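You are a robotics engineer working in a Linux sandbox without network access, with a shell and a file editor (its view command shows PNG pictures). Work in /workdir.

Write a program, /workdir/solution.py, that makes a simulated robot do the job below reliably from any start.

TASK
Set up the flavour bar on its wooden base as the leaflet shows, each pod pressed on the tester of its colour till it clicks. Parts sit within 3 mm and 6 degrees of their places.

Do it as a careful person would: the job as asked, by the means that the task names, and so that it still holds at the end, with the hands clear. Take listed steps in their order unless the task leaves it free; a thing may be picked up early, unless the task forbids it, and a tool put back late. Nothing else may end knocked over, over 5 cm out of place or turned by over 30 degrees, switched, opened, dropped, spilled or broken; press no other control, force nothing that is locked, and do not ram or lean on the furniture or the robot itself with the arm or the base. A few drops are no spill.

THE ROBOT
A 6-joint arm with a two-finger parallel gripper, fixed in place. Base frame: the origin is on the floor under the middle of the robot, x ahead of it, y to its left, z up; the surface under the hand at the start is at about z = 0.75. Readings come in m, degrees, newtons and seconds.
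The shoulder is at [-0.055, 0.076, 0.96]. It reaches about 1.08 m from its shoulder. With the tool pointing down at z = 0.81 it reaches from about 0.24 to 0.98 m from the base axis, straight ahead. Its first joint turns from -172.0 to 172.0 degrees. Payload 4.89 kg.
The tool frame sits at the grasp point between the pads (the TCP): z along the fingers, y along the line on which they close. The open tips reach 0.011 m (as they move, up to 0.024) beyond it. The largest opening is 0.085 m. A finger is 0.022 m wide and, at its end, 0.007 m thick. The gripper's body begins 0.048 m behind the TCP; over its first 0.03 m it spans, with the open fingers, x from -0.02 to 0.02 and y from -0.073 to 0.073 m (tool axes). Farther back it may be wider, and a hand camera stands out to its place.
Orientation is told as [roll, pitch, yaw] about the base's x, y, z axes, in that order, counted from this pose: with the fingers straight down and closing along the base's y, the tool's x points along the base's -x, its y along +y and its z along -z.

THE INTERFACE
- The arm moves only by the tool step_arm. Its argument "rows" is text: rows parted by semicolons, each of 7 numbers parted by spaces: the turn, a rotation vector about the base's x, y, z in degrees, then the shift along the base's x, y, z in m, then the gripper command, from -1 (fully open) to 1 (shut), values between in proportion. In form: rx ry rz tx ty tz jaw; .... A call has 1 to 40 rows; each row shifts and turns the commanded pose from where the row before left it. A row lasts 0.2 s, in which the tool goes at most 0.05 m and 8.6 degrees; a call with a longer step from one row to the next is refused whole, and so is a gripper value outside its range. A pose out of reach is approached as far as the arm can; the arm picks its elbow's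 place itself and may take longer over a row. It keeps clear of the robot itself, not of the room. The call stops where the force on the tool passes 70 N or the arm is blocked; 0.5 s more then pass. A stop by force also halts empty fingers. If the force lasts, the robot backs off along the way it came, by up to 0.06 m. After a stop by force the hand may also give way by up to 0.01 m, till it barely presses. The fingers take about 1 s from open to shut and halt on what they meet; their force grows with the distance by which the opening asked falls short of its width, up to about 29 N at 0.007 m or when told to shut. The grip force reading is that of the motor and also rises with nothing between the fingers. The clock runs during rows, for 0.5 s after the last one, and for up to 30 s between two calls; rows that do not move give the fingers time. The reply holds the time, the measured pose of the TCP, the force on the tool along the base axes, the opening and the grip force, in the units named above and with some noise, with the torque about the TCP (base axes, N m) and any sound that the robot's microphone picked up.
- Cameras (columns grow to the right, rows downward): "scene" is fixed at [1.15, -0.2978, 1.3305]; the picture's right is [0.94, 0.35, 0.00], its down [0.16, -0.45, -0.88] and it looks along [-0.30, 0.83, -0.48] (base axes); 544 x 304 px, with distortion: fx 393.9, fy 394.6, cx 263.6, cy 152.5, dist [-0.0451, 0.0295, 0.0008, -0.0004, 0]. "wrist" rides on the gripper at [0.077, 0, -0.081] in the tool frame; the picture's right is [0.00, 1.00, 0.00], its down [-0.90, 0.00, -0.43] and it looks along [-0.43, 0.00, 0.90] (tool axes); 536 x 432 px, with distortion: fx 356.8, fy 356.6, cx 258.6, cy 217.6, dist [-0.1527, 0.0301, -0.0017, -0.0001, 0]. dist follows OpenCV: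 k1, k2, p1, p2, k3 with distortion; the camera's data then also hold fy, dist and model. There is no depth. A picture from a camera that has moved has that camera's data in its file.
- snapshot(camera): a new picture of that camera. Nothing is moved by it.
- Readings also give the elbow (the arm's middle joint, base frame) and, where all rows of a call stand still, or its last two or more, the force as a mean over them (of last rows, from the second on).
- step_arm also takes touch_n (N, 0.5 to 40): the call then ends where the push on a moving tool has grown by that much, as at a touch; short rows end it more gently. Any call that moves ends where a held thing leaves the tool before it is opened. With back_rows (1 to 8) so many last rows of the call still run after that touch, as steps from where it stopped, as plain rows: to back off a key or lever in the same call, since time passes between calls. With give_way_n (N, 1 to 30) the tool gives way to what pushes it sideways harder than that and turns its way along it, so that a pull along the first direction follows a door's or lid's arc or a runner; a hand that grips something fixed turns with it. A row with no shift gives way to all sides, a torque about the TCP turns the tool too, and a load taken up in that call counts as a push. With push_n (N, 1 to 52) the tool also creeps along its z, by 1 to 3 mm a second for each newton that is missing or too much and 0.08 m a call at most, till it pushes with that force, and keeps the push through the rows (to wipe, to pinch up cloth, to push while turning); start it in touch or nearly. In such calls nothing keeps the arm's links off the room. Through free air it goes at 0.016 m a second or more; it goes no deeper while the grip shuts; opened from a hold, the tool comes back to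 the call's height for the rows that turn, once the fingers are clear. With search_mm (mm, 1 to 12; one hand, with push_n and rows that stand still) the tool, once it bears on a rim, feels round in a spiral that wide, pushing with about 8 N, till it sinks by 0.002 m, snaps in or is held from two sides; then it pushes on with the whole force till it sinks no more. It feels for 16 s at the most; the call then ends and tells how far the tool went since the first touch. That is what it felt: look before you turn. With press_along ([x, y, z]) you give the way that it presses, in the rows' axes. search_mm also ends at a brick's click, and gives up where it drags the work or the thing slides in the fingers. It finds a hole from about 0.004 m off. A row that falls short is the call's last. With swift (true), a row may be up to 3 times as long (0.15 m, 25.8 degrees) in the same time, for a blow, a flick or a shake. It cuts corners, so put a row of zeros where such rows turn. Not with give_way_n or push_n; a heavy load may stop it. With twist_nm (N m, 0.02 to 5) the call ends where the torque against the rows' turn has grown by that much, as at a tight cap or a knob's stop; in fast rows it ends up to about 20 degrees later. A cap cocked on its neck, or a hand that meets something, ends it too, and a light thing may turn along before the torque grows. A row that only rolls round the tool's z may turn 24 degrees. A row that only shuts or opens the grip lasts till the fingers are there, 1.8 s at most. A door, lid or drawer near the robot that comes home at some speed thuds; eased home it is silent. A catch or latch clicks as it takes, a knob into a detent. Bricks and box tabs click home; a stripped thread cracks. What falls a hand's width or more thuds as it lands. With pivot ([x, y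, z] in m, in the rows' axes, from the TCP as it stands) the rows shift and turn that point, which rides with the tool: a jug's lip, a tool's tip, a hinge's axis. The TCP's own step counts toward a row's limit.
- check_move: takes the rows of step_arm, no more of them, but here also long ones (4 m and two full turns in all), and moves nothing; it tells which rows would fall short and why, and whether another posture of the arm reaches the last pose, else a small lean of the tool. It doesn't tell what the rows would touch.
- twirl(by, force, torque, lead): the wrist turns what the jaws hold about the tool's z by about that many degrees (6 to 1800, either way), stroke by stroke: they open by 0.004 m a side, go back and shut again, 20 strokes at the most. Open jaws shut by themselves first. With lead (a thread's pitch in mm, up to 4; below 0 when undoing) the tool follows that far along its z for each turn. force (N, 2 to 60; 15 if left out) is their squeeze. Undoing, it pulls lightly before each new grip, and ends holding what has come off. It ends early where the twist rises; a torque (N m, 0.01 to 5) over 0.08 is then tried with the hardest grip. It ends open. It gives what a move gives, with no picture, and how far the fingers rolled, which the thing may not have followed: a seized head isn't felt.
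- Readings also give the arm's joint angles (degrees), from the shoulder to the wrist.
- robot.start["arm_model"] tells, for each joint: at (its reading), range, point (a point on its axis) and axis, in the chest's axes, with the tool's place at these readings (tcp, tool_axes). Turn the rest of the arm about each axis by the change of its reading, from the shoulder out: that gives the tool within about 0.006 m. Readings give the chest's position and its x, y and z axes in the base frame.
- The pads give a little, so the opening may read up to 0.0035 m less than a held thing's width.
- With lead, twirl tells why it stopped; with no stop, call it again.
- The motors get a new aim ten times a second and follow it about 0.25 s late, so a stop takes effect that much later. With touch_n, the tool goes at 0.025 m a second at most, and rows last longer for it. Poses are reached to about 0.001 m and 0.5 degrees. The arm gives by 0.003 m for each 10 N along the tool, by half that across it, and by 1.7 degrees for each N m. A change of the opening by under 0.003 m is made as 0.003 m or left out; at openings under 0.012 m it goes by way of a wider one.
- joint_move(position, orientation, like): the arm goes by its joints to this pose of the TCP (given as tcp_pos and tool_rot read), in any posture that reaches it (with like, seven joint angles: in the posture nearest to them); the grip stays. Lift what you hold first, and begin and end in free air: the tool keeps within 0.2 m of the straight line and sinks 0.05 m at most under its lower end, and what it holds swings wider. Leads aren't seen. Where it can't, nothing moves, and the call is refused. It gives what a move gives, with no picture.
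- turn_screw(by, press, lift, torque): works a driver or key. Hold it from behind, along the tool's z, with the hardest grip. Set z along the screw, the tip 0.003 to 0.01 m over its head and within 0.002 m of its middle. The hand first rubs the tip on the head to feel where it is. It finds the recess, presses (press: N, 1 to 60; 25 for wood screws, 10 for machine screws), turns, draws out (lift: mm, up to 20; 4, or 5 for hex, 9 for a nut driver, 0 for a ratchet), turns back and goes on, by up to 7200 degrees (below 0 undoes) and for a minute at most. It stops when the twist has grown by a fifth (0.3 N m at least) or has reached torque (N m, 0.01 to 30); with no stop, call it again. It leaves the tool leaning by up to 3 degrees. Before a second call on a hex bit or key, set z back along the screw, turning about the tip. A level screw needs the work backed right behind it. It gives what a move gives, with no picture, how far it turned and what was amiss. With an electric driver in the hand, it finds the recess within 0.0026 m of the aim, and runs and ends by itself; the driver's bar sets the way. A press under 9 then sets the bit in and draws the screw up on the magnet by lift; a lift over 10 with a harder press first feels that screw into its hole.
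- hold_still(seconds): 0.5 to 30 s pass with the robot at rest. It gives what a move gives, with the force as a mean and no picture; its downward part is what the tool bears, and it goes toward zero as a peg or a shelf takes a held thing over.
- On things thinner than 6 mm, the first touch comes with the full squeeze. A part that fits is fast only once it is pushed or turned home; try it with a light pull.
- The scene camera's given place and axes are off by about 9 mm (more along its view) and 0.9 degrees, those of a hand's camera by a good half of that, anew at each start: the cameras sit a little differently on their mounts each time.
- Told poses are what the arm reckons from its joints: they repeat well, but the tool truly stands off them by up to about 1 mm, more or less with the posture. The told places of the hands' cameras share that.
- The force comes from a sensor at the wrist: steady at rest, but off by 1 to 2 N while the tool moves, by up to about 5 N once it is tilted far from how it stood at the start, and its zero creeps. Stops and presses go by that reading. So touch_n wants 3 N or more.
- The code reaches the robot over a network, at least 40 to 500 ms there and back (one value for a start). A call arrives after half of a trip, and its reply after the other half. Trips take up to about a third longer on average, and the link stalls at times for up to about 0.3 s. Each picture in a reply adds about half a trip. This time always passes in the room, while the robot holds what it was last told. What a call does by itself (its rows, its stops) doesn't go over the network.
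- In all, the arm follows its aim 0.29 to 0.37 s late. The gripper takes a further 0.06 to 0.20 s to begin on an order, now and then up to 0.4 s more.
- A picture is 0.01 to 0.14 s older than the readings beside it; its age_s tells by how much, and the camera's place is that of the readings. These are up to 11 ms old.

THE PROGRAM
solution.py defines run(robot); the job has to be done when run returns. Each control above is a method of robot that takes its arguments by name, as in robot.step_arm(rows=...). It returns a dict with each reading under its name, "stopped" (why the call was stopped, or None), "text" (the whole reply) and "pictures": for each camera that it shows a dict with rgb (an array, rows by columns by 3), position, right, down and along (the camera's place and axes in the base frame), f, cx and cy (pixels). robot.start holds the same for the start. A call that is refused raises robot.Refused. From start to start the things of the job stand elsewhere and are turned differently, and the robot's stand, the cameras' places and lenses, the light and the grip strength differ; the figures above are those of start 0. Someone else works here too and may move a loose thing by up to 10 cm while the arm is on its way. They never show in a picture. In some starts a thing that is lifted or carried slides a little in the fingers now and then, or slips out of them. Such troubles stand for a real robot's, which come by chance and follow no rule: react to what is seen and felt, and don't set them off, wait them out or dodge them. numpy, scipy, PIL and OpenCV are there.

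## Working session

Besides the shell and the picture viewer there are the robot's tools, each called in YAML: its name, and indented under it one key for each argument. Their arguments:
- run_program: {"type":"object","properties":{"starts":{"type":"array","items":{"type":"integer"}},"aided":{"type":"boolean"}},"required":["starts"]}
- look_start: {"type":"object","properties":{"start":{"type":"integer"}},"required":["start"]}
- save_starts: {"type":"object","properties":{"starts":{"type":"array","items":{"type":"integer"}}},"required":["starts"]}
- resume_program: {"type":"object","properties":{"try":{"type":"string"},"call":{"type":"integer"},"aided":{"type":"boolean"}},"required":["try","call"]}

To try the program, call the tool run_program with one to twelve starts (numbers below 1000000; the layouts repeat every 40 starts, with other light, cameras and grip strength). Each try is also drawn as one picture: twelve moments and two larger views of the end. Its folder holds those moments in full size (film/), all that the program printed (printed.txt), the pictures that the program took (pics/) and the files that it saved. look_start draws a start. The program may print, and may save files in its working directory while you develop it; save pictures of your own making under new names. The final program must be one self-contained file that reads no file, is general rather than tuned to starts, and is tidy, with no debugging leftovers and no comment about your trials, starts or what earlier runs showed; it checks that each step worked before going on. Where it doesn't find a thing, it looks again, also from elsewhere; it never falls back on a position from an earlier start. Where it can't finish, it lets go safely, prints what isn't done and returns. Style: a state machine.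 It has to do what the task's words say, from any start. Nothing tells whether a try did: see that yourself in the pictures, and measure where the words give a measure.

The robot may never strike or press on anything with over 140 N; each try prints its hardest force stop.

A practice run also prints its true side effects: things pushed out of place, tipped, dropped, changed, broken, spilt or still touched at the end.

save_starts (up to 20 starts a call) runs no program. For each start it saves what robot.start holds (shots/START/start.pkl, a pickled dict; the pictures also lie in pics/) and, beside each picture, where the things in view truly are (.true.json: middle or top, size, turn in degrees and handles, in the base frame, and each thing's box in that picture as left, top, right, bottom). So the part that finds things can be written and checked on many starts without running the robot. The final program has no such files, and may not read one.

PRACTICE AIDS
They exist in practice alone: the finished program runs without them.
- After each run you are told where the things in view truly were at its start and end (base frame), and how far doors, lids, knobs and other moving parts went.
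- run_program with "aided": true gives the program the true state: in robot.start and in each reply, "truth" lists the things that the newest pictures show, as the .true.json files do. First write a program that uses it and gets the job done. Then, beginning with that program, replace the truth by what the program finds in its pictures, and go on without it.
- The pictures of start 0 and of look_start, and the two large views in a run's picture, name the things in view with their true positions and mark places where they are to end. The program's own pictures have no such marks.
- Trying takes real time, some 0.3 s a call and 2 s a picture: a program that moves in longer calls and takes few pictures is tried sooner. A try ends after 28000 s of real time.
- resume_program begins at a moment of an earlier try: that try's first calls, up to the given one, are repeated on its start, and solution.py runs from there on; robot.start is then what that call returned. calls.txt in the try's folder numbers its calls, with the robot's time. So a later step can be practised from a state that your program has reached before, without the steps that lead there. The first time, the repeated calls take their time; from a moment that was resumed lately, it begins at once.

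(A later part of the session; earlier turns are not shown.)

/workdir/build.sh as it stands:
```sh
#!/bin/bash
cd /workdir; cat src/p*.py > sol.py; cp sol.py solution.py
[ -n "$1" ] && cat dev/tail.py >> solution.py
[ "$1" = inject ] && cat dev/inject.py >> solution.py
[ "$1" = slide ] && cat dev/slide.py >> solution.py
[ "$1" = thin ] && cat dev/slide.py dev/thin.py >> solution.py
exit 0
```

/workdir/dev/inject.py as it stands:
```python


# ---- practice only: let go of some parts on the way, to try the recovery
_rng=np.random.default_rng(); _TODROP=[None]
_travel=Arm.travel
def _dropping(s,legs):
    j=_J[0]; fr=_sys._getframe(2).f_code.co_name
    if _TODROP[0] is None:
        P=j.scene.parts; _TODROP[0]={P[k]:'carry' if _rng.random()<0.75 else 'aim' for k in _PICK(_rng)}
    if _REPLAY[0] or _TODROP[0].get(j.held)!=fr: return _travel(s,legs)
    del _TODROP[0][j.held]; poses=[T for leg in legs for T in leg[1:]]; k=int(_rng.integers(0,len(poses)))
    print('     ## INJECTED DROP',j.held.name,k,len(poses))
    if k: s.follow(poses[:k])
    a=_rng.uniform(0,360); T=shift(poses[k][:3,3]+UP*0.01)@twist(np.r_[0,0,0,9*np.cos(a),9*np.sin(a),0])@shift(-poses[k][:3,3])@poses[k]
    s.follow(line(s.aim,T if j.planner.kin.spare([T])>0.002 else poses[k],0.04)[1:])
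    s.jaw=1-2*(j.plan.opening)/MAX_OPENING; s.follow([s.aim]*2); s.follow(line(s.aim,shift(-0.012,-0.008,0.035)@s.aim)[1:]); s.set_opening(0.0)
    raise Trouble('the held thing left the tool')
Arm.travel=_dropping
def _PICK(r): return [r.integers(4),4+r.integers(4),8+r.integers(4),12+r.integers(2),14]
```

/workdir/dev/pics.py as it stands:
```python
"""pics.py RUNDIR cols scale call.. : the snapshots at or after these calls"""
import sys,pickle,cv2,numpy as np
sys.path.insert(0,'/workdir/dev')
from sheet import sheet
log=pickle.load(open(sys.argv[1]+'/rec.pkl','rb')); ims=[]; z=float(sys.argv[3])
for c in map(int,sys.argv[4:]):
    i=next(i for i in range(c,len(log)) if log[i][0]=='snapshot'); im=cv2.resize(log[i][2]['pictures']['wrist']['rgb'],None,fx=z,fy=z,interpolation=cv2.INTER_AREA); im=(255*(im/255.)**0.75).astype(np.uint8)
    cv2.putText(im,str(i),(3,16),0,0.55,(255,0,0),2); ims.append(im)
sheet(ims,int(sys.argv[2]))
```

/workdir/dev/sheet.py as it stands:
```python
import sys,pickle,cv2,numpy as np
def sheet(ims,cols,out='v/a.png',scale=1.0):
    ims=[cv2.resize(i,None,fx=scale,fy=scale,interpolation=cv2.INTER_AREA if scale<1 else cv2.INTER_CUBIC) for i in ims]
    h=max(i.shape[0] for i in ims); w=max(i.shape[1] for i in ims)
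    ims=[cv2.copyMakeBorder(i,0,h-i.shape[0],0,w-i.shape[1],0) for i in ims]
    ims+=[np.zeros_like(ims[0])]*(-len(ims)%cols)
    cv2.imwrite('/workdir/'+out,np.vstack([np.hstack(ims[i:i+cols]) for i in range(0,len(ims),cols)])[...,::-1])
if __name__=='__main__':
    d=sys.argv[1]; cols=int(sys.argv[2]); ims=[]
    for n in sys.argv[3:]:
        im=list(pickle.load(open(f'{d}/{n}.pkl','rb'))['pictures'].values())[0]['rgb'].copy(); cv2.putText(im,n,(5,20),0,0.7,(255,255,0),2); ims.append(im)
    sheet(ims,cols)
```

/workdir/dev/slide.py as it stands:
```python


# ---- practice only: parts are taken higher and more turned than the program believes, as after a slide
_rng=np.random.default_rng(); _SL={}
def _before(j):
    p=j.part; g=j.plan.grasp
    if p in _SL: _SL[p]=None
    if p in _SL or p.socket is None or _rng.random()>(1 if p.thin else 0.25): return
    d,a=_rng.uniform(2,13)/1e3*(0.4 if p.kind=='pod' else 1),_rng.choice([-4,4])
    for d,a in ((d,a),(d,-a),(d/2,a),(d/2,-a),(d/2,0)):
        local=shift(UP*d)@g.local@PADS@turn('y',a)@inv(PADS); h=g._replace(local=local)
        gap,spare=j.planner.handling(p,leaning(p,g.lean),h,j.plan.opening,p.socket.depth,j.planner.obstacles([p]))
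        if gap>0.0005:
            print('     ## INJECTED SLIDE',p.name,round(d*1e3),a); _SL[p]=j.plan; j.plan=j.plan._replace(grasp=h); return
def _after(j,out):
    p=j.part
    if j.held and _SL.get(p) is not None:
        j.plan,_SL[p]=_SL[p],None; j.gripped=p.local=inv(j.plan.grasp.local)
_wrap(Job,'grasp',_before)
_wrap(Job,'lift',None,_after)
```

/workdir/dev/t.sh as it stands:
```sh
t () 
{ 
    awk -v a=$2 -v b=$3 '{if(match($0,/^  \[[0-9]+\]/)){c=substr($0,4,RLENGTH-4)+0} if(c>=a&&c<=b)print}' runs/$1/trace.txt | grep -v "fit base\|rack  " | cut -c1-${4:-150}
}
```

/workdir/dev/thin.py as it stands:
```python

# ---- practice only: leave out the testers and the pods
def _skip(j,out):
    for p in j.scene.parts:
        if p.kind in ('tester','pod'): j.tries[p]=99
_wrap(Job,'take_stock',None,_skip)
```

```bash
cd /workdir; cat src/p2_plan.py
```

```text
# ------------------------------------------------------------------ planning

Grasp = namedtuple("Grasp", "cost local width lean")  # local: the tool in the part's frame
Plan = namedtuple("Plan", "grasp opening goal cost")
Nudge = namedtuple("Nudge", "tool travel pressing")


class Goal(namedtuple("Goal", "holder socket local depth cost")):
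    """A place for a part in the holder's frame (the room's if None), depth deep in a hole."""

    @property
    def pose(self):
        return self.local if self.holder is None else self.holder.pose @ self.local


HOVER = 0.011
STAND_OFF = 0.022
DRAG = 0.025
LEAST_OPENING = 0.0125
GRIP_DEPTH = {"plate": 0.02, "tester": 0.026, "pod": 0.0135, "post": 0.03, "header": 0.018}


def line(A, B, step=0.012):
    """Poses on the straight way from A to B, both included."""
    d = B[:3, 3] - A[:3, 3]
    spin = untwist(B @ inv(A))[3:]
    n = int(max(1, np.ceil(np.linalg.norm(d) / step), np.ceil(np.linalg.norm(spin) / 5)))
    return [shift(A[:3, 3] + d * k / n) @ twist(np.r_[0, 0, 0, spin * k / n]) @ shift(-A[:3, 3]) @ A
            for k in range(n + 1)]


def to_coords(T):
    """A tool pose as position, tilt and yaw; the yaw is unwrapped to suit the last joint."""
    z = T[:3, 2]
    tilt = unit(np.cross(-UP, z)) * tilt_of(-z)
    level = twist(np.r_[0, 0, 0, -tilt]) @ T @ DOWN_TOOL
    ahead = np.degrees(np.arctan2(T[1, 3], T[0, 3])) - 8
    yaw = ahead + (np.degrees(np.arctan2(level[1, 0], level[0, 0])) - ahead + 180) % 360 - 180
    return np.r_[T[:3, 3], tilt[:2], yaw]


def from_coords(c):
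    return twist(np.r_[c[:5], 0]) @ turn("z", c[5]) @ DOWN_TOOL


def stride(a, b, step=0.04, angle=8.0):
    """How many steps the way between two sets of coordinates takes."""
    return max(np.linalg.norm(b[:3] - a[:3]) / step,
               (np.linalg.norm(b[3:5] - a[3:5]) + abs(b[5] - a[5])) / angle)


def sweep(a, b, step=0.04, angle=8.0):
    n = int(max(1, np.ceil(stride(a, b, step, angle))))
    return [from_coords(a + (b - a) * k / n) for k in range(n + 1)]


def upright(part, lean=(0, 0, 0)):
    """The pose of a part stood upright in its socket, or tipped within the socket's play."""
    foot = shift(0, 0, 0.006 - part.size[2] / 2)
    spot = shift((part.local @ foot)[:3, 3]) @ turn("z", heading(part.local[:3, 0]))
    return part.holder.pose @ spot @ twist(np.r_[0, 0, 0, lean]) @ inv(foot)


def leaning(part, lean):
    """The pose in which a part is taken."""
    return upright(part, lean) if any(lean) else part.pose


def lies_flat(part):
    return part.thin and abs(part.pose[2, :3]).argmax() == 1


def opening_for(width, wide=False):
    return max(width + (0.012 if wide else 0.006), LEAST_OPENING)


def floor_under(part, T):
    return min(part.lowest(T), TABLE_Z + MAT) - 0.004


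def way_up(T):
    """The direction in which a part at a pose is lifted off or set in."""
    return T[:3, 2] if T[2, 2] > 0.99 else UP


def way_out(tool):
    """The direction in which the open hand comes to a part and leaves it."""
    return UP if abs(tool[2, 1]) < 0.5 else -tool[:3, 2]


def grasps(part):
    """All ways to take the part as it stands or lies; a thick part that leans is taken for both."""
    steep = abs(part.pose[2, :3])
    return [g for k in range(3) if steep[k] >= (steep.max() if part.thin else 0.5) for g in grasps_from(part, k)]


def grasps_from(part, vertical):
    """The ways to take the part from the upper end of one of its axes."""
    up = np.eye(3)[vertical] * np.sign(part.pose[2, vertical])
    stands, flat = vertical == 2, lies_flat(part)
    pad = np.stack(np.meshgrid(np.linspace(-0.01, 0.01, 11), np.arange(0.001, 0.037, 0.002)), -1)
    found = []
    for closing in {0, 1, 2} - {vertical}:
        width = part.size[closing]
        in_a_row = part.kind == "plate" and closing == 0 and part.socket is not None
        if width > 0.07 or in_a_row:
            continue
        lengthwise = 3 - vertical - closing
        along = np.eye(3)[lengthwise]
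        face = part.boxes[-1] if closing == 2 else part.boxes[0]
        length, height = face.size[lengthwise], face.size[vertical]
        room = length / 2 - (0.008 if stands else 0.005 if flat else 0.001)
        offsets = np.linspace(-room, room, 15 if length > 0.1 else 9 if part.socket else 5) if room > 0.005 else [0.0]
        full = GRIP_DEPTH[part.kind] if stands else min(0.02, (height + part.size[vertical]) / 2 - 0.001)
        if flat:
            depths = [0.001]
        else:
            depths = [full] if part.socket else [full, full - 0.002, 0.6 * full]
        thin_side = closing == 1 and part.kind in ("tester", "pod", "post")
        leans = (0, -2, 2, -3, 3) + (-4, 4) * (part.kind == "header") if part.socket and closing == 1 else (0,)
        for depth, pitch, offset in itertools.product(depths, range(-70, 71, 5 if length > 0.1 else 10), offsets):
            pitch = pitch + (0 if stands or abs(pitch) < 25 else 5 * np.sign(pitch))
            s, c = np.sin(np.radians(pitch)), np.cos(np.radians(pitch))
            z = s * along - c * up
            sink = depth - 0.011 * abs(s) * (not stands or part.kind == "pod")
            bite = min(sink, height / 2) if not stands else sink / 2
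            lead = np.clip(0.022 * s, -0.0075, 0.0075) if flat else min(bite * s / c, 0.012 * s, key=abs)
            tip = face.centre + up * (height / 2 - sink) + along * (offset + lead)
            tip[closing] = 0.0
            points = tip + pad[..., :1] * (c * along + s * up) - pad[..., 1:] * z - face.centre
            area = ((abs(points @ along) < length / 2) & (abs(points @ up) < height / 2)).sum() * 4.0
            most = min(length, 0.022) * min(full, height) * 1e6
            if area < 0.3 * most and not flat:
                continue
            for side, lean in itertools.product((1, -1), leans):
                y = np.eye(3)[closing] * side
                G = shift(tip - z * tip_reach(width))
                G[:3, :3] = np.c_[np.cross(y, z), y, z]
                cost = (12 * abs(offset) + 1.5 * max(0, 1 - area / most) + 0.1 * lean ** 2 + 4 * (1 - depth / depths[0])
                        + 1.0 * thin_side + 0.5 * (closing == 2))
                found.append(Grasp(cost, G, width, tuple(along * lean)))
    return found


def wander(a, b, free):
    """A winding route between two sets of coordinates, grown in free steps from either end, or None."""
    random = np.random.default_rng(0)
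    trees = [[a]], [[b]]
    for k in range(500):
        own, other = trees[k % 2], trees[1 - k % 2]
        aim = a + (b - a) * random.random(6)
        aim = aim * np.r_[1, 1, 1, [random.random()] * 2, 1] + random.normal((0, 0, 0.08, 0, 0, 0), (0.1, 0.1, 0.1, 15, 15, 35))
        route = min(own, key=lambda r: stride(r[-1], aim))
        step = route[-1] + (aim - route[-1]) * min(1.0, random.uniform(0.5, 3) / stride(route[-1], aim))
        if free(route[-1], step):
            own.append(route + [step])
            back = min(other, key=lambda r: stride(r[-1], step))
            if free(step, back[-1]):
                whole = own[-1] + back[::-1]
                route = [0]
                while route[-1] < len(whole) - 1:
                    i = route[-1]
                    route.append(next(j for j in range(len(whole) - 1, i, -1) if j == i + 1 or free(whole[i], whole[j])))
                return [whole[i] for i in route][::-1 if k % 2 else 1]
    return None


class Planner:
    """Chooses grasps, views and paths that the arm can reach and that touch nothing."""

    def __init__(self, kinematics, things):
        self.kin, self.things = kinematics, things

    def obstacles(self, without=()):
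        return stack([s for t in self.things if t.known and not any(t.rides_on(w) for w in without)
                      for s in t.solids()])

    def gaps(self, tools, opening, obstacles, load=(), floor=TABLE_Z + MAT):
        """The clearance of hand, load and arm at each of the tool poses; the fingertips may go down to floor."""
        tools = np.asarray(tools)
        local, half = stack(hand_solids(opening) + list(load))
        boxes = tools[:, None] @ local
        low = boxes[..., 2, 3] - (abs(boxes[..., 2, :3]) * half).sum(-1) - TABLE_Z - MAT
        low[:, 8:11] -= 0.02
        low[:, :4] += TABLE_Z + MAT - floor
        near = box_gaps(boxes.reshape(-1, 4, 4), np.tile(half, (len(tools), 1)), *obstacles).reshape(low.shape)
        _, _, chain, radii = self.kin.posture(tools)
        B, b_half = obstacles
        inside = (chain[:, :, None, None] - B[:, None, :3, 3]) @ B[:, :3, :3]
        distance = np.linalg.norm(np.maximum(abs(inside[..., 0, :]) - b_half, 0), axis=-1).min(-1, initial=1.0)
        return np.c_[low, near, np.minimum(distance, chain[..., 2] - TABLE_Z - 0.05) - radii].min(1)

    def gap(self, tools, opening, obstacles, load=(), floor=TABLE_Z + MAT):
        return self.gaps(tools, opening, obstacles, load, floor).min()

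    def path(self, start, goal, opening, held=None, slack=0.0):
        """Legs (runs of poses) from start to goal, or None. The held part may hang off by slack."""
        obstacles = self.obstacles([held] if held else [])
        load = [(T, half + (slack, 0, slack)) for T, half in held.solids(held.local)] if held else ()
        a, b = to_coords(start), to_coords(goal)
        ends = [self.gap([T], opening, obstacles, load) for T in (start, goal)]
        if ends[1] < -0.001:
            return None
        reach = min(self.kin.spare([start]), self.kin.spare([goal]), 0.003) - 0.0005
        tried = {}

        def free(p, q, wanted=0.02):
            key = (p.tobytes(), q.tobytes(), wanted)
            if key not in tried:
                tools = np.array(sweep(p, q, 0.012, 4))
                need = np.full(len(tools), wanted)
                for end, room in zip((start, goal), ends):
                    away = np.linalg.norm(tools[:, :3, 3] - end[:3, 3], axis=1)
                    need = np.minimum(need, room - 0.002 + 12.5 * wanted * np.maximum(away - 0.04, 0))
                levels = np.floor(need / 0.003).astype(int)
                tried[key] = self.kin.spare(tools) > reach and all(
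                    self.gap(tools[levels == k], opening, obstacles, load) > need[levels == k].min()
                    for k in np.unique(levels))
            return tried[key]

        def vias(c):
            inward = -unit(np.r_[c[:2] - self.kin.shoulder[:2], 0])
            moves = [UP * rise + inward * back
                     for rise in (0.02, 0.05, 0.09, 0.14, 0.2) for back in (0, 0.03, 0.08, 0.16)]
            moves += [inward * back + np.cross(UP, inward) * aside + UP * rise
                      for back in (0.08, 0.2) for aside in (-0.08, 0, 0.08) for rise in (0, 0.03, 0.1)]
            return [c] + [c + np.r_[m, 0, 0, 0] for m in moves]

        def length(route):
            return sum(stride(p, q) + 2 * (p is not q) for p, q in zip(route, route[1:]))

        if not free(a, b):
            firsts = [p for p in vias(a) if p is a or free(a, p)]
            lasts = [q for q in vias(b) if q is b or free(q, b)]
            routes = sorted(([a, p, q, b] for p in firsts for q in lasts), key=length)
            route = next((r for r in routes[:150] + routes[150::12] if free(r[1], r[2])), None)
            route = route or wander(a, b, lambda p, q: free(p, q, 0.012))
        else:
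            route = [a, b]
        return route and [sweep(p, q) for p, q in zip(route, route[1:]) if p is not q]

    def views(self, target, distance, opening, held, yaws, pitches):
        """Tool poses, in order of merit, from which the hand camera sees a point."""
        obstacles = self.obstacles([held] if held else [])
        load = held.solids(held.local) if held else ()
        ahead = np.degrees(np.arctan2(target[1], target[0]))
        for more, pitch, yaw in itertools.product((0, 0.04, 0.08, 0.14), pitches, yaws):
            T = turn("z", ahead + yaw) @ turn("y", pitch) @ DOWN_TOOL
            ray = unit(CAMERA_ALONG + (0.12, 0, 0))
            T[:3, 3] = target - T[:3, :3] @ (CAMERA_AT + ray * (distance + more))
            if self.kin.spare([T]) > 0.01 and self.gap([T], opening, obstacles, load) > 0.025:
                yield T

    def stand_off(self, part, T, tool, opening):
        """How far the open hand must back away to be well clear of the part at pose T."""
        local, half = stack(hand_solids(opening)[:2])
        out = way_out(tool)
        tips = tool @ local
        nearest = (tips[:, :3, 3] @ out - (abs(out @ tips[:, :3, :3]) * half).sum(-1)).min()
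        return T[:3, 3] @ out + abs(out @ T[:3, :3]) @ part.size / 2 - nearest + STAND_OFF

    def handling(self, part, T, grasp, opening, depth, obstacles):
        """The clearance and the spare reach of the hand at a part, down to it and up from it."""
        tool = T @ grasp.local
        out = way_out(tool)
        away = shift(out * self.stand_off(part, T, tool, opening)) @ tool
        lifted = shift(way_up(T) * (depth + HOVER + 0.004)) @ tool
        spare = self.kin.spare([tool, away, lifted])
        if spare < 0.001:
            return -1.0, spare
        floor = floor_under(part, T)
        run = line(tool, away)
        palm, palm_half = stack(hand_solids(opening)[6:])
        return min(self.gap(run, opening, obstacles, floor=floor),
                   self.gap(line(tool, lifted), grasp.width, obstacles, floor=floor),
                   box_gaps(tool @ palm[2:], palm_half[2:], *stack(part.solids(T))).min()), spare

    def plan(self, part, goals, barred=()):
        """The best grasp with which the part can be taken and set at one of the goals."""
        obstacles = self.obstacles([part])
        depth = part.socket.depth if part.socket else 0.0
        usable = [g for g in grasps(part)
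                  if not any(np.less(apart(g.local, b.local), (0.006, 15)).all() for b in barred)]
        if not usable or not goals:
            return None
        leans = {lean: leaning(part, lean) for lean in {g.lean for g in usable}}
        local = np.array([g.local for g in usable])

        def posture_cost(tools):
            spare, roll, _, _ = self.kin.posture(tools)
            tilt = np.degrees(np.arccos(np.clip(-tools[:, 2, 2], -1, 1)))
            cost = (tilt / 45) ** 2 + 0.01 * tilt + 0.3 * (roll / 150) ** 4
            return np.where((spare < 0.001) | (abs(roll) > self.kin.roll_limit - 4) | (tilt > 95), np.inf, cost)

        def blocked(tools, chosen, T):
            """A quick test of many grasps at once."""
            result, widths = ~chosen, np.array([g.width for g in usable])
            for width in set(widths[chosen]):
                k = chosen & (widths == width)
                result[k] = self.gaps(tools[k], opening_for(width), obstacles, floor=floor_under(part, T)) < 0.001
            return result

        tools = np.array([leans[g.lean] for g in usable]) @ local
        taking = [g.cost for g in usable] + posture_cost(tools)
        taking[blocked(tools, np.isfinite(taking), part.pose)] = np.inf
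        costs = np.array([taking + posture_cost(goal.pose @ local) + goal.cost for goal in goals])
        best, best_cost, picks, shut, tested = None, np.inf, {}, {}, Counter()
        for j, k in zip(*np.unravel_index(np.argsort(costs, axis=None), costs.shape)):
            if costs[j, k] >= best_cost:
                break
            grasp, goal = usable[k], goals[j]
            tested[j] += 1
            if tested[j] == 4:
                shut[j] = blocked(goal.pose @ local, costs[j] < best_cost, goal.pose)
            if j in shut and shut[j][k]:
                continue
            for wide in (True, False):
                opening = opening_for(grasp.width, wide)
                if (k, wide) not in picks:
                    picks[k, wide] = self.handling(part, leans[grasp.lean], grasp, opening, depth, obstacles)
                gap, spare = picks[k, wide]
                if gap > 0.001:
                    gap, spare = np.minimum((gap, spare), self.handling(
                        part, goal.pose, grasp, opening, goal.depth, obstacles))
                cost = costs[j, k] + 0.4 * (not wide) + 400 * max(0, 0.005 - gap) + 200 * max(0, 0.01 - spare)
                if gap > 0.001 and cost < best_cost:
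                    best, best_cost = Plan(grasp, opening, goal, cost), cost
        return best

    def pushing(self, part, spot, axis, travel):
        """A pose of the shut fingertips on a spot of the part, free to go on by travel."""
        obstacles = self.obstacles([part])
        inward = unit(np.r_[spot[:2] - self.kin.shoulder[:2], 0])
        upright = turn(unit(np.cross(UP, axis)), tilt_of(axis))
        own_yaw = np.degrees(np.arctan2(part.pose[1, 0], part.pose[0, 0]))
        ahead = np.degrees(np.arctan2(spot[1], spot[0]))
        yaws = sorted(own_yaw + np.arange(0, 360, 45), key=lambda a: (a - own_yaw) % 90 * 9 + abs((a - ahead + 180) % 360 - 180))
        for tilt, yaw in itertools.product((0, 4, 8, 15), yaws):
            T = shift(spot) @ turn(np.cross(inward, UP), tilt) @ upright @ turn("z", yaw) @ DOWN_TOOL
            T = T @ shift(0, 0, -tip_reach(0))
            run = line(shift(axis * STAND_OFF / 2) @ T, T) + line(T, shift(travel) @ T)
            if self.kin.spare(run) > 0.004 and self.gap(run, 0.0, obstacles, floor=TABLE_Z - MAT) > 0.002:
                return T
        return None

    def drags(self, part):
        """Level shifts that take a loose part away from its neighbours, the best first."""
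        obstacles = self.obstacles([part])

        def room(move):
            return box_gaps(*stack(part.solids(shift(move + UP * MAT) @ part.pose)), *obstacles).min()

        moves = [apply(turn("z", a), (DRAG, 0, 0)) for a in range(0, 360, 15)]
        free = [m for m in moves if min(room(m * k) for k in (0.15, 0.3, 0.6)) > room(0 * m) - 0.0005]
        return sorted(free, key=lambda m: -room(m))

    def nudges(self, part):
        """Ways to shift a loose part with the shut fingertips: pressing on its top, and pushing from behind."""
        body, half = part.solids()[0]
        middle, upward, longest = body[:3, 3], abs(body[2, :3]).argmax(), half.argmax()
        top = middle + body[:3, upward] * np.sign(body[2, upward]) * half[upward]
        tall = abs(body[2, :3]) @ half * 2
        from_above, from_behind = [], []
        for move in self.drags(part):
            way = unit(move)
            if upward != 2 and half[upward] < 0.015:
                ahead = 0.6 * half[longest] * body[:3, longest] * np.sign(way @ body[:3, longest])
                tools = (self.pushing(part, spot, UP, move) for spot in (top, top + ahead))
                from_above += [Nudge(tool, move, True) for tool in tools if tool is not None][:1]
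            if tall > 0.008:
                behind = middle - way * ((half / (abs(way @ body[:3, :3]) + 1e-9)).min() + 0.018)
                behind[2] = part.lowest() + max(0.005, 0.3 * tall)
                tool = self.pushing(part, behind, UP, move + way * 0.008)
                from_behind += [Nudge(tool, move + way * 0.008, False)] * (tool is not None)
        return [ways for ways in (from_above, from_behind) if ways]
```

```bash
cd /workdir; ./build.sh; cmp sol.py solution.py && grep -c "INJECTED" solution.py
```

```text
0
```

run_program:
  starts: [75]

```text
start 75: the program ran to its end; ended at 920 s after 461 calls; force stops 0; side effects: none; picture: runs/029_start75/film.png
truly, at the start (base frame, m): flavour bar base middle [0.699, 0.293, 0.764], turned 59.0 degrees; tobacco plate middle [0.911, 0.141, 0.78], turned -43.0 degrees; tobacco tester middle [0.57, 0.564, 0.796], turned -45.0 degrees; menthol plate middle [0.844, 0.203, 0.78], turned -43.0 degrees; menthol tester middle [0.635, 0.499, 0.796], turned -45.0 degrees; vanilla plate middle [0.945, 0.11, 0.78], turned -43.0 degrees; vanilla tester middle [0.537, 0.597, 0.796], turned -45.0 degrees; cherry plate middle [0.877, 0.172, 0.78], turned -43.0 degrees; cherry tester middle [0.602, 0.532, 0.796], turned -45.0 degrees; grooved post middle [0.896, 0.224, 0.834], turned -43.0 degrees; grooved post middle [0.962, 0.163, 0.834], turned -43.0 degrees; header board middle [0.969, 0.237, 0.788], turned -43.0 degrees; tobacco pod middle [0.62, 0.43, 0.759], turned 135.0 degrees; menthol pod middle [0.667, 0.47, 0.759], turned -48.0 degrees; vanilla pod middle [0.523, 0.517, 0.781], turned -45.0 degrees; cherry pod middle [0.43, 0.545, 0.756], turned -141.0 degrees
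truly, at the end (base frame, m): flavour bar base middle [0.699, 0.293, 0.764], turned 59.0 degrees; tobacco plate middle [0.693, 0.205, 0.784], turned 59.0 degrees; tobacco tester middle [0.661, 0.224, 0.796], turned 59.0 degrees; menthol plate middle [0.72, 0.25, 0.785], turned 59.0 degrees; menthol tester middle [0.687, 0.269, 0.797], turned 59.0 degrees; vanilla plate middle [0.746, 0.295, 0.786], turned -121.0 degrees; vanilla tester middle [0.714, 0.314, 0.798], turned 60.0 degrees; cherry plate middle [0.773, 0.339, 0.787], turned 59.0 degrees; cherry tester middle [0.74, 0.359, 0.799], turned 59.0 degrees; grooved post middle [0.71, 0.387, 0.835], turned -121.0 degrees; grooved post middle [0.621, 0.236, 0.833], turned -121.0 degrees; header board middle [0.664, 0.31, 0.902], turned 59.0 degrees; tobacco pod middle [0.66, 0.224, 0.845], turned 59.0 degrees; menthol pod middle [0.687, 0.269, 0.846], turned 58.0 degrees; vanilla pod middle [0.713, 0.313, 0.847], turned -121.0 degrees; cherry pod middle [0.74, 0.358, 0.847], turned 59.0 degrees
vanilla plate: stopped in row 15: the held thing left the tool; the commanded pose is now the measured one
The flavour bar is set up.
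```

```bash
cd /workdir; cp sol.py dev/sol_v029.py; for s in 12 27; do echo "=== $s"; n=$(grep -n "INJECTED DROP header" runs/028_start$s/trace.txt | cut -d: -f1); sed -n "$n,\$p" runs/028_start$s/trace.txt | grep "plan cost\|^header\|NUDGE\|3 views\|grip " | cut -c1-110 | head -44; done
```

```text
=== 12
       grip 0.0
header: the held thing left the tool
       measure header 3 views 0.87/1.50 [668.7 300.3 769.1] up [ 0.5 -8.9  4.5]
       plan cost 13.6 w60 open72 tilt 27/0 lean 0.0 at [  0. -20.   0.] goal None 
       grip 21.1
header: the fingers did not close on it
       measure header 3 views 0.96/1.62 [678.8 293.1 772.4] up [  0.  -10.   -0.2]
       plan cost 13.6 w60 open72 tilt 1/0 lean 0.0 at [ 57.1 -20.    0. ] goal None 
       grip 60.1
       measure header 3 views 0.93/1.63 [401.8 284.7 751.9] up [  0.1 -10.   -0.1]
       plan cost 12.9 w60 open72 tilt 1/0 lean 0.0 at [  0. -20.   0.] goal None 
       grip 60.1
       measure header 3 views 0.94/1.63 [310.5 384.7 751.9] up [  0.  -10.   -0.1]
       plan cost 12.9 w60 open72 tilt 1/0 lean 0.0 at [  0. -20.   0.] goal None 
       grip 60.1
       measure header 3 views 0.90/1.61 [405.2 281.7 753.3] up [  0.3 -10.    0. ]
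       plan cost 12.9 w60 open72 tilt 2/0 lean 0.0 at [  0. -20.   0.] goal None 
       grip 60.1
       measure header 3 views 0.93/1.64 [317.8 384.4 751.8] up [  0.  -10.   -0.1]
       plan cost 12.9 w60 open72 tilt 0/0 lean 0.0 at [  0. -20.   0.] goal None 
       grip 60.1
       measure header 3 views 0.92/1.61 [412.3 279.4 751.8] up [  0.  -10.   -0.1]
       plan cost 12.9 w60 open72 tilt 1/0 lean 0.0 at [  0. -20.   0.] goal None 
       grip 60.1
       measure header 3 views 0.91/1.63 [318.  379.7 753.4] up [  0.3 -10.    0. ]
       plan cost 12.9 w60 open72 tilt 2/0 lean 0.0 at [  0. -20.   0.] goal None 
       grip 60.1
header: it has slipped out of the fingers
       measure header 3 views 0.93/1.63 [303.3 390.6 751.9] up [  0.  -10.   -0.1]
       plan cost 12.9 w60 open72 tilt 0/0 lean 0.0 at [  0. -20.   0.] goal None 
       grip 60.1
       measure header 3 views 0.91/1.61 [492.7 195.9 753.1] up [  0.3 -10.    0. ]
       plan cost 12.9 w60 open72 tilt 1/0 lean 0.0 at [  0. -20.   0.] goal None 
       grip 60.1
       measure header 3 views 0.90/1.61 [400.  305.  753.1] up [  0.2 -10.    0.1]
       plan cost 12.9 w60 open72 tilt 1/0 lean 0.0 at [  0. -20.   0.] goal None 
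       grip 60.1
       measure header 3 views 0.93/1.63 [294.3 390.6 751.8] up [  0.  -10.   -0.1]
       plan cost 12.9 w60 open72 tilt 1/0 lean 0.0 at [  0. -20.   0.] goal None 
       grip 60.1
       measure header 3 views 0.93/1.63 [401.9 285.3 751.9] up [  0.1 -10.   -0.1]
       plan cost 12.9 w60 open72 tilt 1/0 lean 0.0 at [  0. -20.   0.] goal None 
       grip 60.1
       measure header 3 views 0.90/1.62 [306.5 387.4 753.4] up [  0.3 -10.    0. ]
=== 27
       grip 0.0
header: the held thing left the tool
       measure header 3 views 0.91/1.52 [769.5 410.5 766.6] up [-0.1 -9.2  3.9]
       plan cost 14.9 w60 open72 tilt 24/5 lean 0.0 at [ 56.9 -20.9   0. ] goal None 
       grip 0.0
header: the fingers did not close on it
       measure header 3 views 0.86/1.49 [778.2 404.  770. ] up [-0.1  8.6  5.1]
       plan cost 15.3 w60 open72 tilt 31/0 lean 0.0 at [-45.7  20.    0. ] goal None 
       grip 15.7
header: the fingers did not close on it
       measure header 3 views 0.88/1.56 [794.  393.7 773.4] up [-0.1 10.  -0. ]
       plan cost 13.9 w60 open72 tilt 0/0 lean 0.0 at [ 0. 20.  0.] goal None 
       grip 60.0
       measure header 3 views 0.90/1.63 [461.8 432.3 753. ] up [-0.1 10.   0.1]
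       plan cost 13.2 w60 open72 tilt 1/0 lean 0.0 at [ 0. 20.  0.] goal None 
       grip 60.0
       measure header 3 views 0.92/1.62 [585.9 298.3 752.3] up [-0. 10. -0.]
       plan cost 13.2 w60 open72 tilt 0/0 lean 0.0 at [ 0. 20.  0.] goal None 
       grip 60.0
       measure header 3 views 0.94/1.64 [462.2 431.2 752.5] up [-0.1 10.   0. ]
       plan cost 13.2 w60 open72 tilt 0/0 lean 0.0 at [ 0. 20.  0.] goal None 
       grip 60.0
       measure header 3 views 0.94/1.63 [587.6 296.3 752.5] up [-0. 10. -0.]
       plan cost 13.2 w60 open72 tilt 0/0 lean 0.0 at [ 0. 20.  0.] goal None 
       grip 60.0
       measure header 3 views 0.92/1.62 [464.5 429.3 752.4] up [-0. 10.  0.]
       plan cost 13.2 w60 open72 tilt 0/0 lean 0.0 at [ 0. 20.  0.] goal None 
       grip 60.0
       measure header 3 views 0.92/1.62 [553.4 317.1 752.4] up [-0. 10.  0.]
       plan cost 13.2 w60 open72 tilt 0/0 lean 0.0 at [ 0. 20.  0.] goal None 
       grip 60.0
       measure header 3 views 0.91/1.63 [465.3 429.7 752.8] up [-0.1 10.   0. ]
       plan cost 13.2 w60 open72 tilt 1/0 lean 0.0 at [ 0. 20.  0.] goal None 
       grip 60.0
       measure header 3 views 0.90/1.60 [556.  315.1 752.5] up [-0. 10.  0.]
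       plan cost 13.2 w60 open72 tilt 0/0 lean 0.0 at [ 0. 20.  0.] goal None 
       grip 60.0
       measure header 3 views 0.93/1.63 [461.6 431.  752.3] up [-0. 10.  0.]
       plan cost 13.2 w60 open72 tilt 0/0 lean 0.0 at [ 0. 20.  0.] goal None 
       grip 60.0
       measure header 3 views 0.93/1.63 [553.9 317.1 752.5] up [-0.1 10.   0. ]
       plan cost 13.2 w60 open72 tilt 0/0 lean 0.0 at [ 0. 20.  0.] goal None 
       grip 60.0
       measure header 3 views 0.93/1.63 [464.9 428.6 752.5] up [-0. 10. -0.]
```

```bash
cd /workdir; cat src/p1_model.py | sed -n 60,286p; cat src/p5_arm.py; grep -n "def bare_spot" -A26 src/p3a_vision.py
```

```text
    return np.asarray(points) @ T[:3, :3].T + T[:3, 3]


def unit(v):
    return v / np.maximum(np.linalg.norm(v, axis=-1, keepdims=True), 1e-12)


def apart(A, B):
    """The distance and the angle between two poses."""
    v = untwist(inv(A) @ B)
    return np.linalg.norm(v[:3]), np.linalg.norm(v[3:])


def heading(direction):
    return np.degrees(np.arctan2(direction[1], direction[0]))


def tilt_of(direction):
    """The angle between a direction and straight up."""
    return np.degrees(np.arccos(np.clip(direction[2], -1, 1)))


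# ------------------------------------------------------------------ the kit

TABLE_Z = 0.75
MAT = 0.003
HOLDERS = ("base", "tester rack", "plate rack")
FLAVOURS = ("tobacco", "menthol", "vanilla", "cherry")  # the leaflet's order, from the left

Box = namedtuple("Box", "centre size look radius")
Socket = namedtuple("Socket", "kind x y z depth mouth")  # z is the height of its mouth


def box(centre, size, look, radius=0.0):
    return Box(np.array(centre) / 1000, np.array(size) / 1000, look, radius / 1000)


def sockets(kind, xs, y, depth, mouth, z=0):
    return [Socket(kind, x / 1000, y / 1000, z / 1000, depth / 1000, (mouth[0] / 1000, mouth[1] / 1000))
            for x in xs]


# The kit's sizes, in millimetres.
BASE_ROW, RACK_ROW = (-78, -26, 26, 78), (-69, -23, 23, 69)
SHAPES = {
    "base": [box((0, 0, -12), (230, 110, 24), "wood")],
    "tester rack": [box((0, -1.9, -9), (189.5, 129.6, 18), "grey")],
    "plate rack": [box((0, 4.5, -9), (189.6, 152, 18), "grey")],
    "plate": [box((0, 0, 0), (39.8, 3.7, 44), "flavour", 0.3)],
    "tester": [box((0, 0, 0), (23.8, 12.9, 78), "flavour", 2.8)],
    "pod": [box((0, 0, -1.75), (23.8, 12.8, 16.5), "flavour", 1.6),
            box((0, 0, 12), (19.8, 8.9, 11), "black", 2.8),
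            box((0, 0, -13.5), (18, 7.6, 8), "black", 0.3)],
    "post": [box((0, 0, 0), (17.9, 14, 155), "metal", 0.5)],
    "header": [box((0, 0, 0), (170, 3.8, 60), "white", 0.3)],
}
SOCKETS = {
    "base": sockets("plate", BASE_ROW, -40, 12, (41.2, 5))
    + sockets("tester", BASE_ROW, -2, 17, (25.2, 14.2))
    + sockets("post", (-88, 88), 38.2, 19, (19.2, 15.2))
    + sockets("header", (0,), 38.2, 40, (171, 5), z=136),
    "tester rack": sockets("tester", RACK_ROW, 30, 14, (25.8, 14.8))
    + sockets("pod", RACK_ROW, -37, 8, (19.6, 9.6)),
    "plate rack": sockets("plate", RACK_ROW, -51.5, 13, (41.7, 5.2))
    + sockets("post", (-45, 45), -0.3, 14, (19.9, 15.9))
    + sockets("header", (0,), 58.7, 13, (171.7, 5.2)),
    "tester": sockets("pod", (0,), 0, 8, (19, 9.3), z=39),
}


class Thing:
    """A part or a holder. Its pose is kept relative to what carries it."""

    def __init__(self, kind, flavour=None):
        self.kind, self.flavour = kind, flavour
        self.name = f"{flavour} {kind}" if flavour else kind
        self.boxes = [b._replace(look=flavour or b.look) if b.look == "flavour" else b
                      for b in SHAPES.get(kind, [])]
        self.sockets = SOCKETS.get(kind, [])
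        self.size = 2 * np.max([abs(b.centre) + b.size / 2 for b in self.boxes] + [np.zeros(3)], 0)
        self.thin = 0 < self.size[1] < 0.005
        self.holder = self.socket = self.local = None

    @property
    def known(self):
        return self.local is not None and (self.holder is None or self.holder.known)

    @property
    def pose(self):
        return self.local if self.holder is None else self.holder.pose @ self.local

    @pose.setter
    def pose(self, T):
        self.local = rigid(T if self.holder is None else inv(self.holder.pose) @ T)

    def put(self, local, holder=None, socket=None):
        self.local, self.holder, self.socket = None if local is None else rigid(local), holder, socket

    def seat(self, socket):
        """The pose, in the holder's frame, of this part when it is home in a socket."""
        return shift(socket.x, socket.y, socket.z - socket.depth + self.size[2] / 2)

    @property
    def root(self):
        return self if self.holder is None else self.holder.root

    def rides_on(self, other):
        return self is other or (self.holder is not None and self.holder.rides_on(other))

    def solids(self, T=None):
        T = self.pose if T is None else T
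        return [(T @ shift(b.centre), b.size / 2) for b in self.boxes]

    def lowest(self, T=None):
        """The height of its lowest corner."""
        return min(P[2, 3] - abs(P[2, :3]) @ half for P, half in self.solids(T))


# ------------------------------------------------------------------ the robot's body

MAX_OPENING = 0.085
PADS = shift(0, 0, 0.016)  # the point round which a held part swings
CAMERA_AT = np.array([0.077, 0.0, -0.081])
CAMERA_ALONG = unit(np.array([-0.43, 0.0, 0.903]))


def tip_reach(opening):
    """How far the fingertips stand beyond the TCP; they swing forward as they shut."""
    return np.sqrt(0.05715 ** 2 - (opening / 2 - 0.0055) ** 2) - 0.0325


def hand_solids(opening):
    """The hand as boxes in the tool frame: eight for the fingers, then the body."""
    w, e = opening / 2, tip_reach(opening)
    spans = []
    for x, y0, y1, z0, z1 in ((0.011, w, w + 0.008, e - 0.016, e),
                              (0.011, w, w + 0.013, e - 0.038, e - 0.016),
                              (0.0195, w, w + 0.028, e - 0.05, e - 0.038),
                              (0.0195, min(w, 0.012), w + 0.035, e - 0.066, e - 0.05)):
        spans += [(-x, x, y0, y1, z0, z1), (-x, x, -y1, -y0, z0, z1)]
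    half_span = 0.062 + 0.012 * opening / MAX_OPENING
    spans += [(-0.02, 0.02, -half_span, half_span, -0.095, -0.042),
              (-0.039, 0.039, -0.039, 0.039, -0.15, -0.062),
              (0.03, 0.108, -0.028, 0.028, -0.125, -0.06),  # the camera
              (-0.06, -0.03, -0.021, 0.021, -0.122, -0.075)]  # the block opposite it
    spans = np.array(spans).reshape(-1, 3, 2)
    return [(shift(s.mean(1)), (s[:, 1] - s[:, 0]) / 2) for s in spans]


def stack(solids):
    if not solids:
        return np.zeros((0, 4, 4)), np.zeros((0, 3))
    return np.array([s[0] for s in solids]), np.array([s[1] for s in solids])


def box_gaps(A, a_half, B, b_half, far=0.04):
    """For each box of one set, the least gap to any box of another (by separating axes)."""
    least = np.full(len(A), far)
    extent_a = np.einsum("nij,nj->ni", abs(A[:, :3, :3]), a_half)
    extent_b = np.einsum("nij,nj->ni", abs(B[:, :3, :3]), b_half)
    rough = abs(A[:, None, :3, 3] - B[None, :, :3, 3]) - extent_a[:, None] - extent_b[None]
    i, j = np.nonzero(rough.max(-1) < far)
    Ra, Rb = A[i, :3, :3].transpose(0, 2, 1), B[j, :3, :3].transpose(0, 2, 1)
    crossed = np.cross(Ra[:, :, None], Rb[:, None]).reshape(-1, 9, 3)
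    axes = unit(np.concatenate([Ra, Rb, crossed], 1))
    gaps = (abs(axes @ (A[i, :3, 3] - B[j, :3, 3])[..., None])
            - abs(axes @ A[i, :3, :3]) @ a_half[i][..., None]
            - abs(axes @ B[j, :3, :3]) @ b_half[j][..., None])
    np.minimum.at(least, i, gaps[..., 0].max(1))
    return least


class Kinematics:
    """The arm's posture for tool poses, from the link lengths in the robot's own model."""

    def __init__(self, start):
        model, chest = start["arm_model"], np.array(start["chest position"])
        points, axes = np.array(model["point"]) + chest, np.array(model["axis"])
        tcp = np.array(model["tcp"]) + chest

        def across(v, axis):
            return np.linalg.norm(np.cross(v, axis))

        self.shoulder = points[0]
        self.upper = across(points[3] - points[1], axes[1])
        self.fore = across(points[4] - points[3], axes[1])
        self.tool = abs((tcp - points[5]) @ axes[6])
        wrist = tcp - self.tool * axes[6]
        self.side = (wrist - self.shoulder) @ axes[1]
        self.link = across(wrist - points[4], axes[1])
        self.roll_limit = model["range"][6][1] - 4

    def posture(self, tools):
        """For each pose: the reach to spare, the last joint's angle and points along the arm."""
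        z = tools[:, :3, 2]
        wrist = tools[:, :3, 3] - self.tool * z
        w = wrist - self.shoulder
        radius = np.maximum(np.hypot(w[:, 0], w[:, 1]), self.side + 1e-3)
        q = np.arctan2(w[:, 1], w[:, 0]) - np.arcsin(self.side / radius)
        left = np.stack([-np.sin(q), np.cos(q), 0 * q], -1)
        across = np.cross(z, left)
        link = unit(across)
        knuckle = wrist - self.link * link
        forearm_end = knuckle - self.side * left
        span = forearm_end - self.shoulder
        d = np.linalg.norm(span, axis=1)
        sideways = (z * left).sum(1)  # the wrist folds onto itself one way, and loses a freedom the other
        spare = np.min([self.upper + self.fore - d, d - 0.25, 0.2 * (0.83 + sideways), 0.2 * (0.96 - sideways)], 0)
        x = -tools[:, :3, 0]
        roll = np.degrees(np.arctan2(-(np.cross(x, link) * z).sum(1), (x * link).sum(1)))
        along = (d ** 2 + self.upper ** 2 - self.fore ** 2) / (2 * d)
        rise = np.sqrt(np.maximum(self.upper ** 2 - along ** 2, 0))
        elbow = self.shoulder + unit(span) * along[:, None] + np.cross(unit(span), left) * rise[:, None]
        chain = [wrist + 0.08 * z, wrist + 0.04 * z, wrist, knuckle + 0.05 * link, knuckle,
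                 knuckle - 0.045 * link, knuckle - 0.07 * left, forearm_end, forearm_end - 0.03 * left]
        chain += [forearm_end + (elbow - forearm_end) * k for k in np.arange(0.15, 1, 0.14)]
        radii = np.array([0.045] * 2 + [0.055] * 7 + [0.045] * 7)
        return spare, roll, np.stack(chain, 1), radii

    def spare(self, tools):
        """The least reach to spare along a run of poses; below zero it can't be followed."""
        spare, roll, _, _ = self.posture(np.asarray(tools))
        if abs(roll).max() > self.roll_limit or abs(np.diff(roll)).max(initial=0) > 90:
            return -1.0
        return spare.min()


# ------------------------------------------------------------------ moving


class Trouble(Exception):
    """A step did not go as planned."""


class Arm:
    """Sends rows to the robot and keeps count of the pose that it has been told."""

    def __init__(self, robot):
        self.robot, self.reply = robot, robot.start
        self.aim, self.jaw = self.pose, 1 - 2 * self.opening / MAX_OPENING
        self.heard = ""

    @property
    def pose(self):
        T = shift(np.array(self.reply["tcp_pos"], float))
        T[:3, :3] = Rotation.from_euler("xyz", self.reply["tool_rot"], degrees=True).as_matrix()
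        return T @ DOWN_TOOL

    @property
    def opening(self):
        return max(0.0, self.reply["gripper_width"])

    def follow(self, poses, **options):
        """Go through the poses, one a row. True if the call ran to its end."""
        for first in range(0, len(poses), 40):
            rows = []
            for T in poses[first:first + 40]:
                rows.append(np.r_[untwist(T @ inv(self.aim))[3:], T[:3, 3] - self.aim[:3, 3], np.clip(self.jaw, -1, 1)])
                self.aim = rigid(T)
            text = ";".join(" ".join(f"{v:.6f}" for v in row) for row in rows)
            self.reply = self.robot.step_arm(rows=text, **options)
            self.heard += " " + str(self.reply.get("heard", ""))
            if self.reply["stopped"] or any(key.startswith("out of reach") for key in self.reply):
                self.aim = self.pose
                return False
        return True

    def settle(self):
        """In free air the arm stands where it was told: correct the count by the reading."""
        error = untwist(inv(self.aim) @ self.pose)
        lost = np.linalg.norm(error[:3]) > 0.002 or np.linalg.norm(error[3:]) > 1
        self.aim = self.aim @ twist(error * (1.0 if lost else 0.3))

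    def travel(self, legs):
        poses = [T for leg in legs for T in leg[1:] + leg[-1:]]
        if not self.follow(poses):
            raise Trouble(self.reply["stopped"] or "a pose was out of reach")
        if np.linalg.norm(self.reply["contact_force"]) > 10:
            raise Trouble("the hand has met something on its way")
        self.settle()

    def glide(self, goal, step=0.012):
        self.travel([line(self.aim, goal, step)])

    def feel(self, goal, force, step=0.003):
        """Go straight on until the goal or a touch. True at a touch."""
        start = self.aim
        if self.follow(line(start, goal, step)[1:], touch_n=force):
            return False
        way = unit(goal[:3, 3] - start[:3, 3])
        if self.reply["stopped"] and "as much as was asked" in self.reply["stopped"]:
            self.aim = shift(way * (way @ (self.pose[:3, 3] - start[:3, 3]))) @ start
        return True

    def push(self, poses, force, direction):
        """Go through the poses while pressing along a direction."""
        self.follow(poses, push_n=force, press_along=[float(v) for v in direction])
        self.aim = self.pose

    def set_opening(self, opening):
        self.jaw = 1 - 2 * opening / MAX_OPENING
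        self.follow([self.aim])

    def snapshot(self, lens):
        picture = self.robot.snapshot(camera="wrist")["pictures"]["wrist"]
        return View(picture, lens, self.pose, self.opening)


440:def bare_spot(view, things, centre):
441-    """The point of plain table top near a point that has most room round it, and that room."""
442-    cell = 0.002
443-    ticks = np.arange(-100, 101) * cell
444-    blind = view.cover(view.hand(0.004) + [s for t in things if t.known for s in t.solids()])
445-    rgb, seen = view.ground(centre[0] + ticks, centre[1] + ticks, TABLE_Z, blind)
446-    rgb = cv2.GaussianBlur(np.maximum(rgb, 0), (0, 0), 0.8)
447-    relief = cv2.morphologyEx(np.log(rgb.mean(-1) + 0.05), cv2.MORPH_GRADIENT, np.ones((3, 3)))
448-    plain = np.pad(seen & (likeness(rgb, "white") > 0.2) & (relief < 0.09), 1)
449-    room = cv2.distanceTransform(plain.astype(np.uint8), cv2.DIST_L2, 5)[1:-1, 1:-1] * cell
450-    i, j = np.unravel_index((np.minimum(room, 0.1) - 0.1 * np.hypot(ticks, ticks[:, None])).argmax(), room.shape)
451-    return np.array([centre[0] + ticks[j], centre[1] + ticks[i], TABLE_Z]), float(room[i, j])
452-
453-
```

```bash
cd /workdir; export OMP_NUM_THREADS=1; . dev/t.sh; t 028_start10 584 700 120 | grep -v "^  \[" | head -64; python dev/pics.py runs/028_start10 3 0.7 579 587 590 626 629 665 2>&1 | tail -1
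```

```text
       fit header         0.87 n43 [ 0.1  0.3 -0.  -0.1  0.   0. ]
       fit header         0.87 n43 [ 0.   0.3 -0.6 -0.   0.9  0.1]
       fit header         0.86 n43 [ 0.   0.3 -0.4 -0.1 -0.7 -0. ]
       fit header         0.75 n43 [-0.2  0.1 -1.4 -0.   0.5  0. ]
       feel 4.0 False left 0.9 short 24.3 of 13.0 F [0.0, 1.4, 1.6]
       fit header         0.81 n43 [-0.3 -0.1  0.   0.  -0.1 -0. ]
       fit header         0.80 n43 [-0.  -0.  -0.3 -0.   0.4 -0. ]
       fit header         0.81 n43 [-0.1 -0.1 -0.8  0.  -1.4 -0. ]
       fit header         0.84 n43 [-1.1 -0.1  0.1  0.   0.1 -0. ]
       feel 4.0 True left 18.0 short 12.0 of 13.0 F [0.2, 1.9, 2.7]
       feel 4.0 True left 18.0 short 12.0 of 13.0 F [0.0, 1.4, 2.5]
       feel 4.0 True left 18.4 short 12.4 of 13.0 F [0.2, 1.6, 2.3]
       feel 4.0 True left 18.1 short 12.1 of 13.0 F [0.0, 1.7, 2.2]
       feel 4.0 True left 18.2 short 12.2 of 13.0 F [-0.5, 1.7, 2.1]
       feel 4.0 True left 18.2 short 12.2 of 13.0 F [-0.1, 1.8, 2.3]
       feel 4.0 True left 18.0 short 12.0 of 13.0 F [-0.6, 1.9, 2.4]
       feel 4.0 True left 18.1 short 12.1 of 13.0 F [-0.2, 1.6, 1.5]
       feel 4.0 True left 18.4 short 12.4 of 13.0 F [0.0, 1.7, 1.9]
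       feel 4.0 True left 18.2 short 12.2 of 13.0 F [-0.2, 2.1, 2.3]
       feel 4.0 True left 18.3 short 12.3 of 13.0 F [-0.3, 1.6, 1.6]
header: it does not go in
       fit header         0.83 n43 [ 0.2  0.1 -0.  -0.   0.1  0. ]
       fit header         0.93 n43 [ 0.   0.1 -0.9 -0.   1.5  0. ]
       fit header         0.88 n43 [ 0.   0.1 -0.5 -0.  -0.1 -0. ]
       fit header         0.92 n43 [ 0.1  0.1  0.3 -0.   0.6  0. ]
       feel 4.0 False left 0.6 short 23.5 of 13.0 F [-0.3, 1.5, 1.9]
       fit header         0.75 n43 [-0.1 -0.  -0.  -0.  -0.   0. ]
       fit header         0.70 n44 [-0.   0.2 -0.4 -0.   0.4  0. ]
       fit header         0.74 n43 [-0.   0.  -0.7 -0.  -1.4 -0. ]
       fit header         0.83 n43 [-1.5 -0.1 -1.4  0.   0.7 -0. ]
       feel 4.0 True left 16.8 short 10.8 of 13.0 F [0.5, 1.7, 2.7]
       feel 4.0 True left 16.6 short 10.6 of 13.0 F [-0.2, 2.0, 1.5]
       feel 4.0 True left 16.5 short 10.5 of 13.0 F [0.0, 1.7, 2.5]
       feel 4.0 True left 16.6 short 10.6 of 13.0 F [0.0, 1.6, 1.8]
       feel 4.0 True left 16.2 short 10.2 of 13.0 F [0.4, 1.1, 2.3]
       feel 4.0 True left 16.5 short 10.5 of 13.0 F [0.2, 1.8, 2.7]
       feel 4.0 True left 16.4 short 10.4 of 13.0 F [0.0, 2.1, 2.2]
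       feel 4.0 True left 16.7 short 10.7 of 13.0 F [-0.1, 1.9, 1.8]
       feel 4.0 True left 16.5 short 10.5 of 13.0 F [0.0, 1.7, 1.9]
       feel 4.0 True left 16.4 short 10.4 of 13.0 F [-0.5, 1.8, 1.8]
       feel 4.0 True left 16.4 short 10.4 of 13.0 F [-0.5, 1.6, 1.8]
header: it does not go in
       fit header         0.87 n43 [ 0.2  0.  -0.  -0.   0.1  0. ]
       fit header         0.88 n43 [ 0.   0.1 -0.8 -0.   1.4  0. ]
       fit header         0.82 n44 [ 0.   0.1 -0.5 -0.  -0.1 -0. ]
       fit header         0.92 n43 [-0.7 -0.  -0.5 -0.   1.2 -0. ]
       feel 4.0 False left 0.2 short 23.8 of 13.0 F [-0.2, 1.3, 1.7]
       fit header         0.52 n44 [-0.  -0.1 -0.   0.  -0.   0. ]
       fit header         0.67 n44 [-0.1  0.1 -0.1 -0.  -0.4  0. ]
       fit header         0.90 n45 [ 0.1 -0.   1.  -0.   2.6  0. ]
       fit header         0.95 n45 [ 1.2 -0.2  3.7  0.   2.5 -0. ]
       feel 4.0 True left 14.9 short 8.9 of 13.0 F [0.1, 2.2, 1.9]
       feel 8.0 True left 14.7 short 8.7 of 13.0 F [-0.1, 1.8, 1.9]
       feel 14.0 True left 14.9 short 8.9 of 13.0 F [-0.2, 2.0, 2.1]
       fit header         0.43 n21 [ 0.  0. -0. -0.  0.  0.]
       fit header         0.15 n21 [ 0.   0.  -0.  -0.   0.1  0. ]
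       fit header         0.35 n20 [ 0.   0.  -0.  -0.   0.2 -0. ]
       fit header         0.92 n21 [ 0.5 -0.  -0.4  0.   3.2 -0. ]
header: it sticks on the way in
       feel 4.0 False left 1.0 short 10.1 of 0.0 F [0.0, 2.1, -1.5]
       fit header         0.38 n44 [ 0.1  0.3 -0.  -0.1  0.   0. ]
       fit header         0.71 n44 [ 0.1  0.2 -1.  -0.   2.4  0. ]
       fit header         0.85 n43 [-0.2 -0.1 -2.7  0.1  2.4 -0. ]
       fit header         0.67 n44 [-0.   0.1 -0.  -0.  -0.  -0. ]
```

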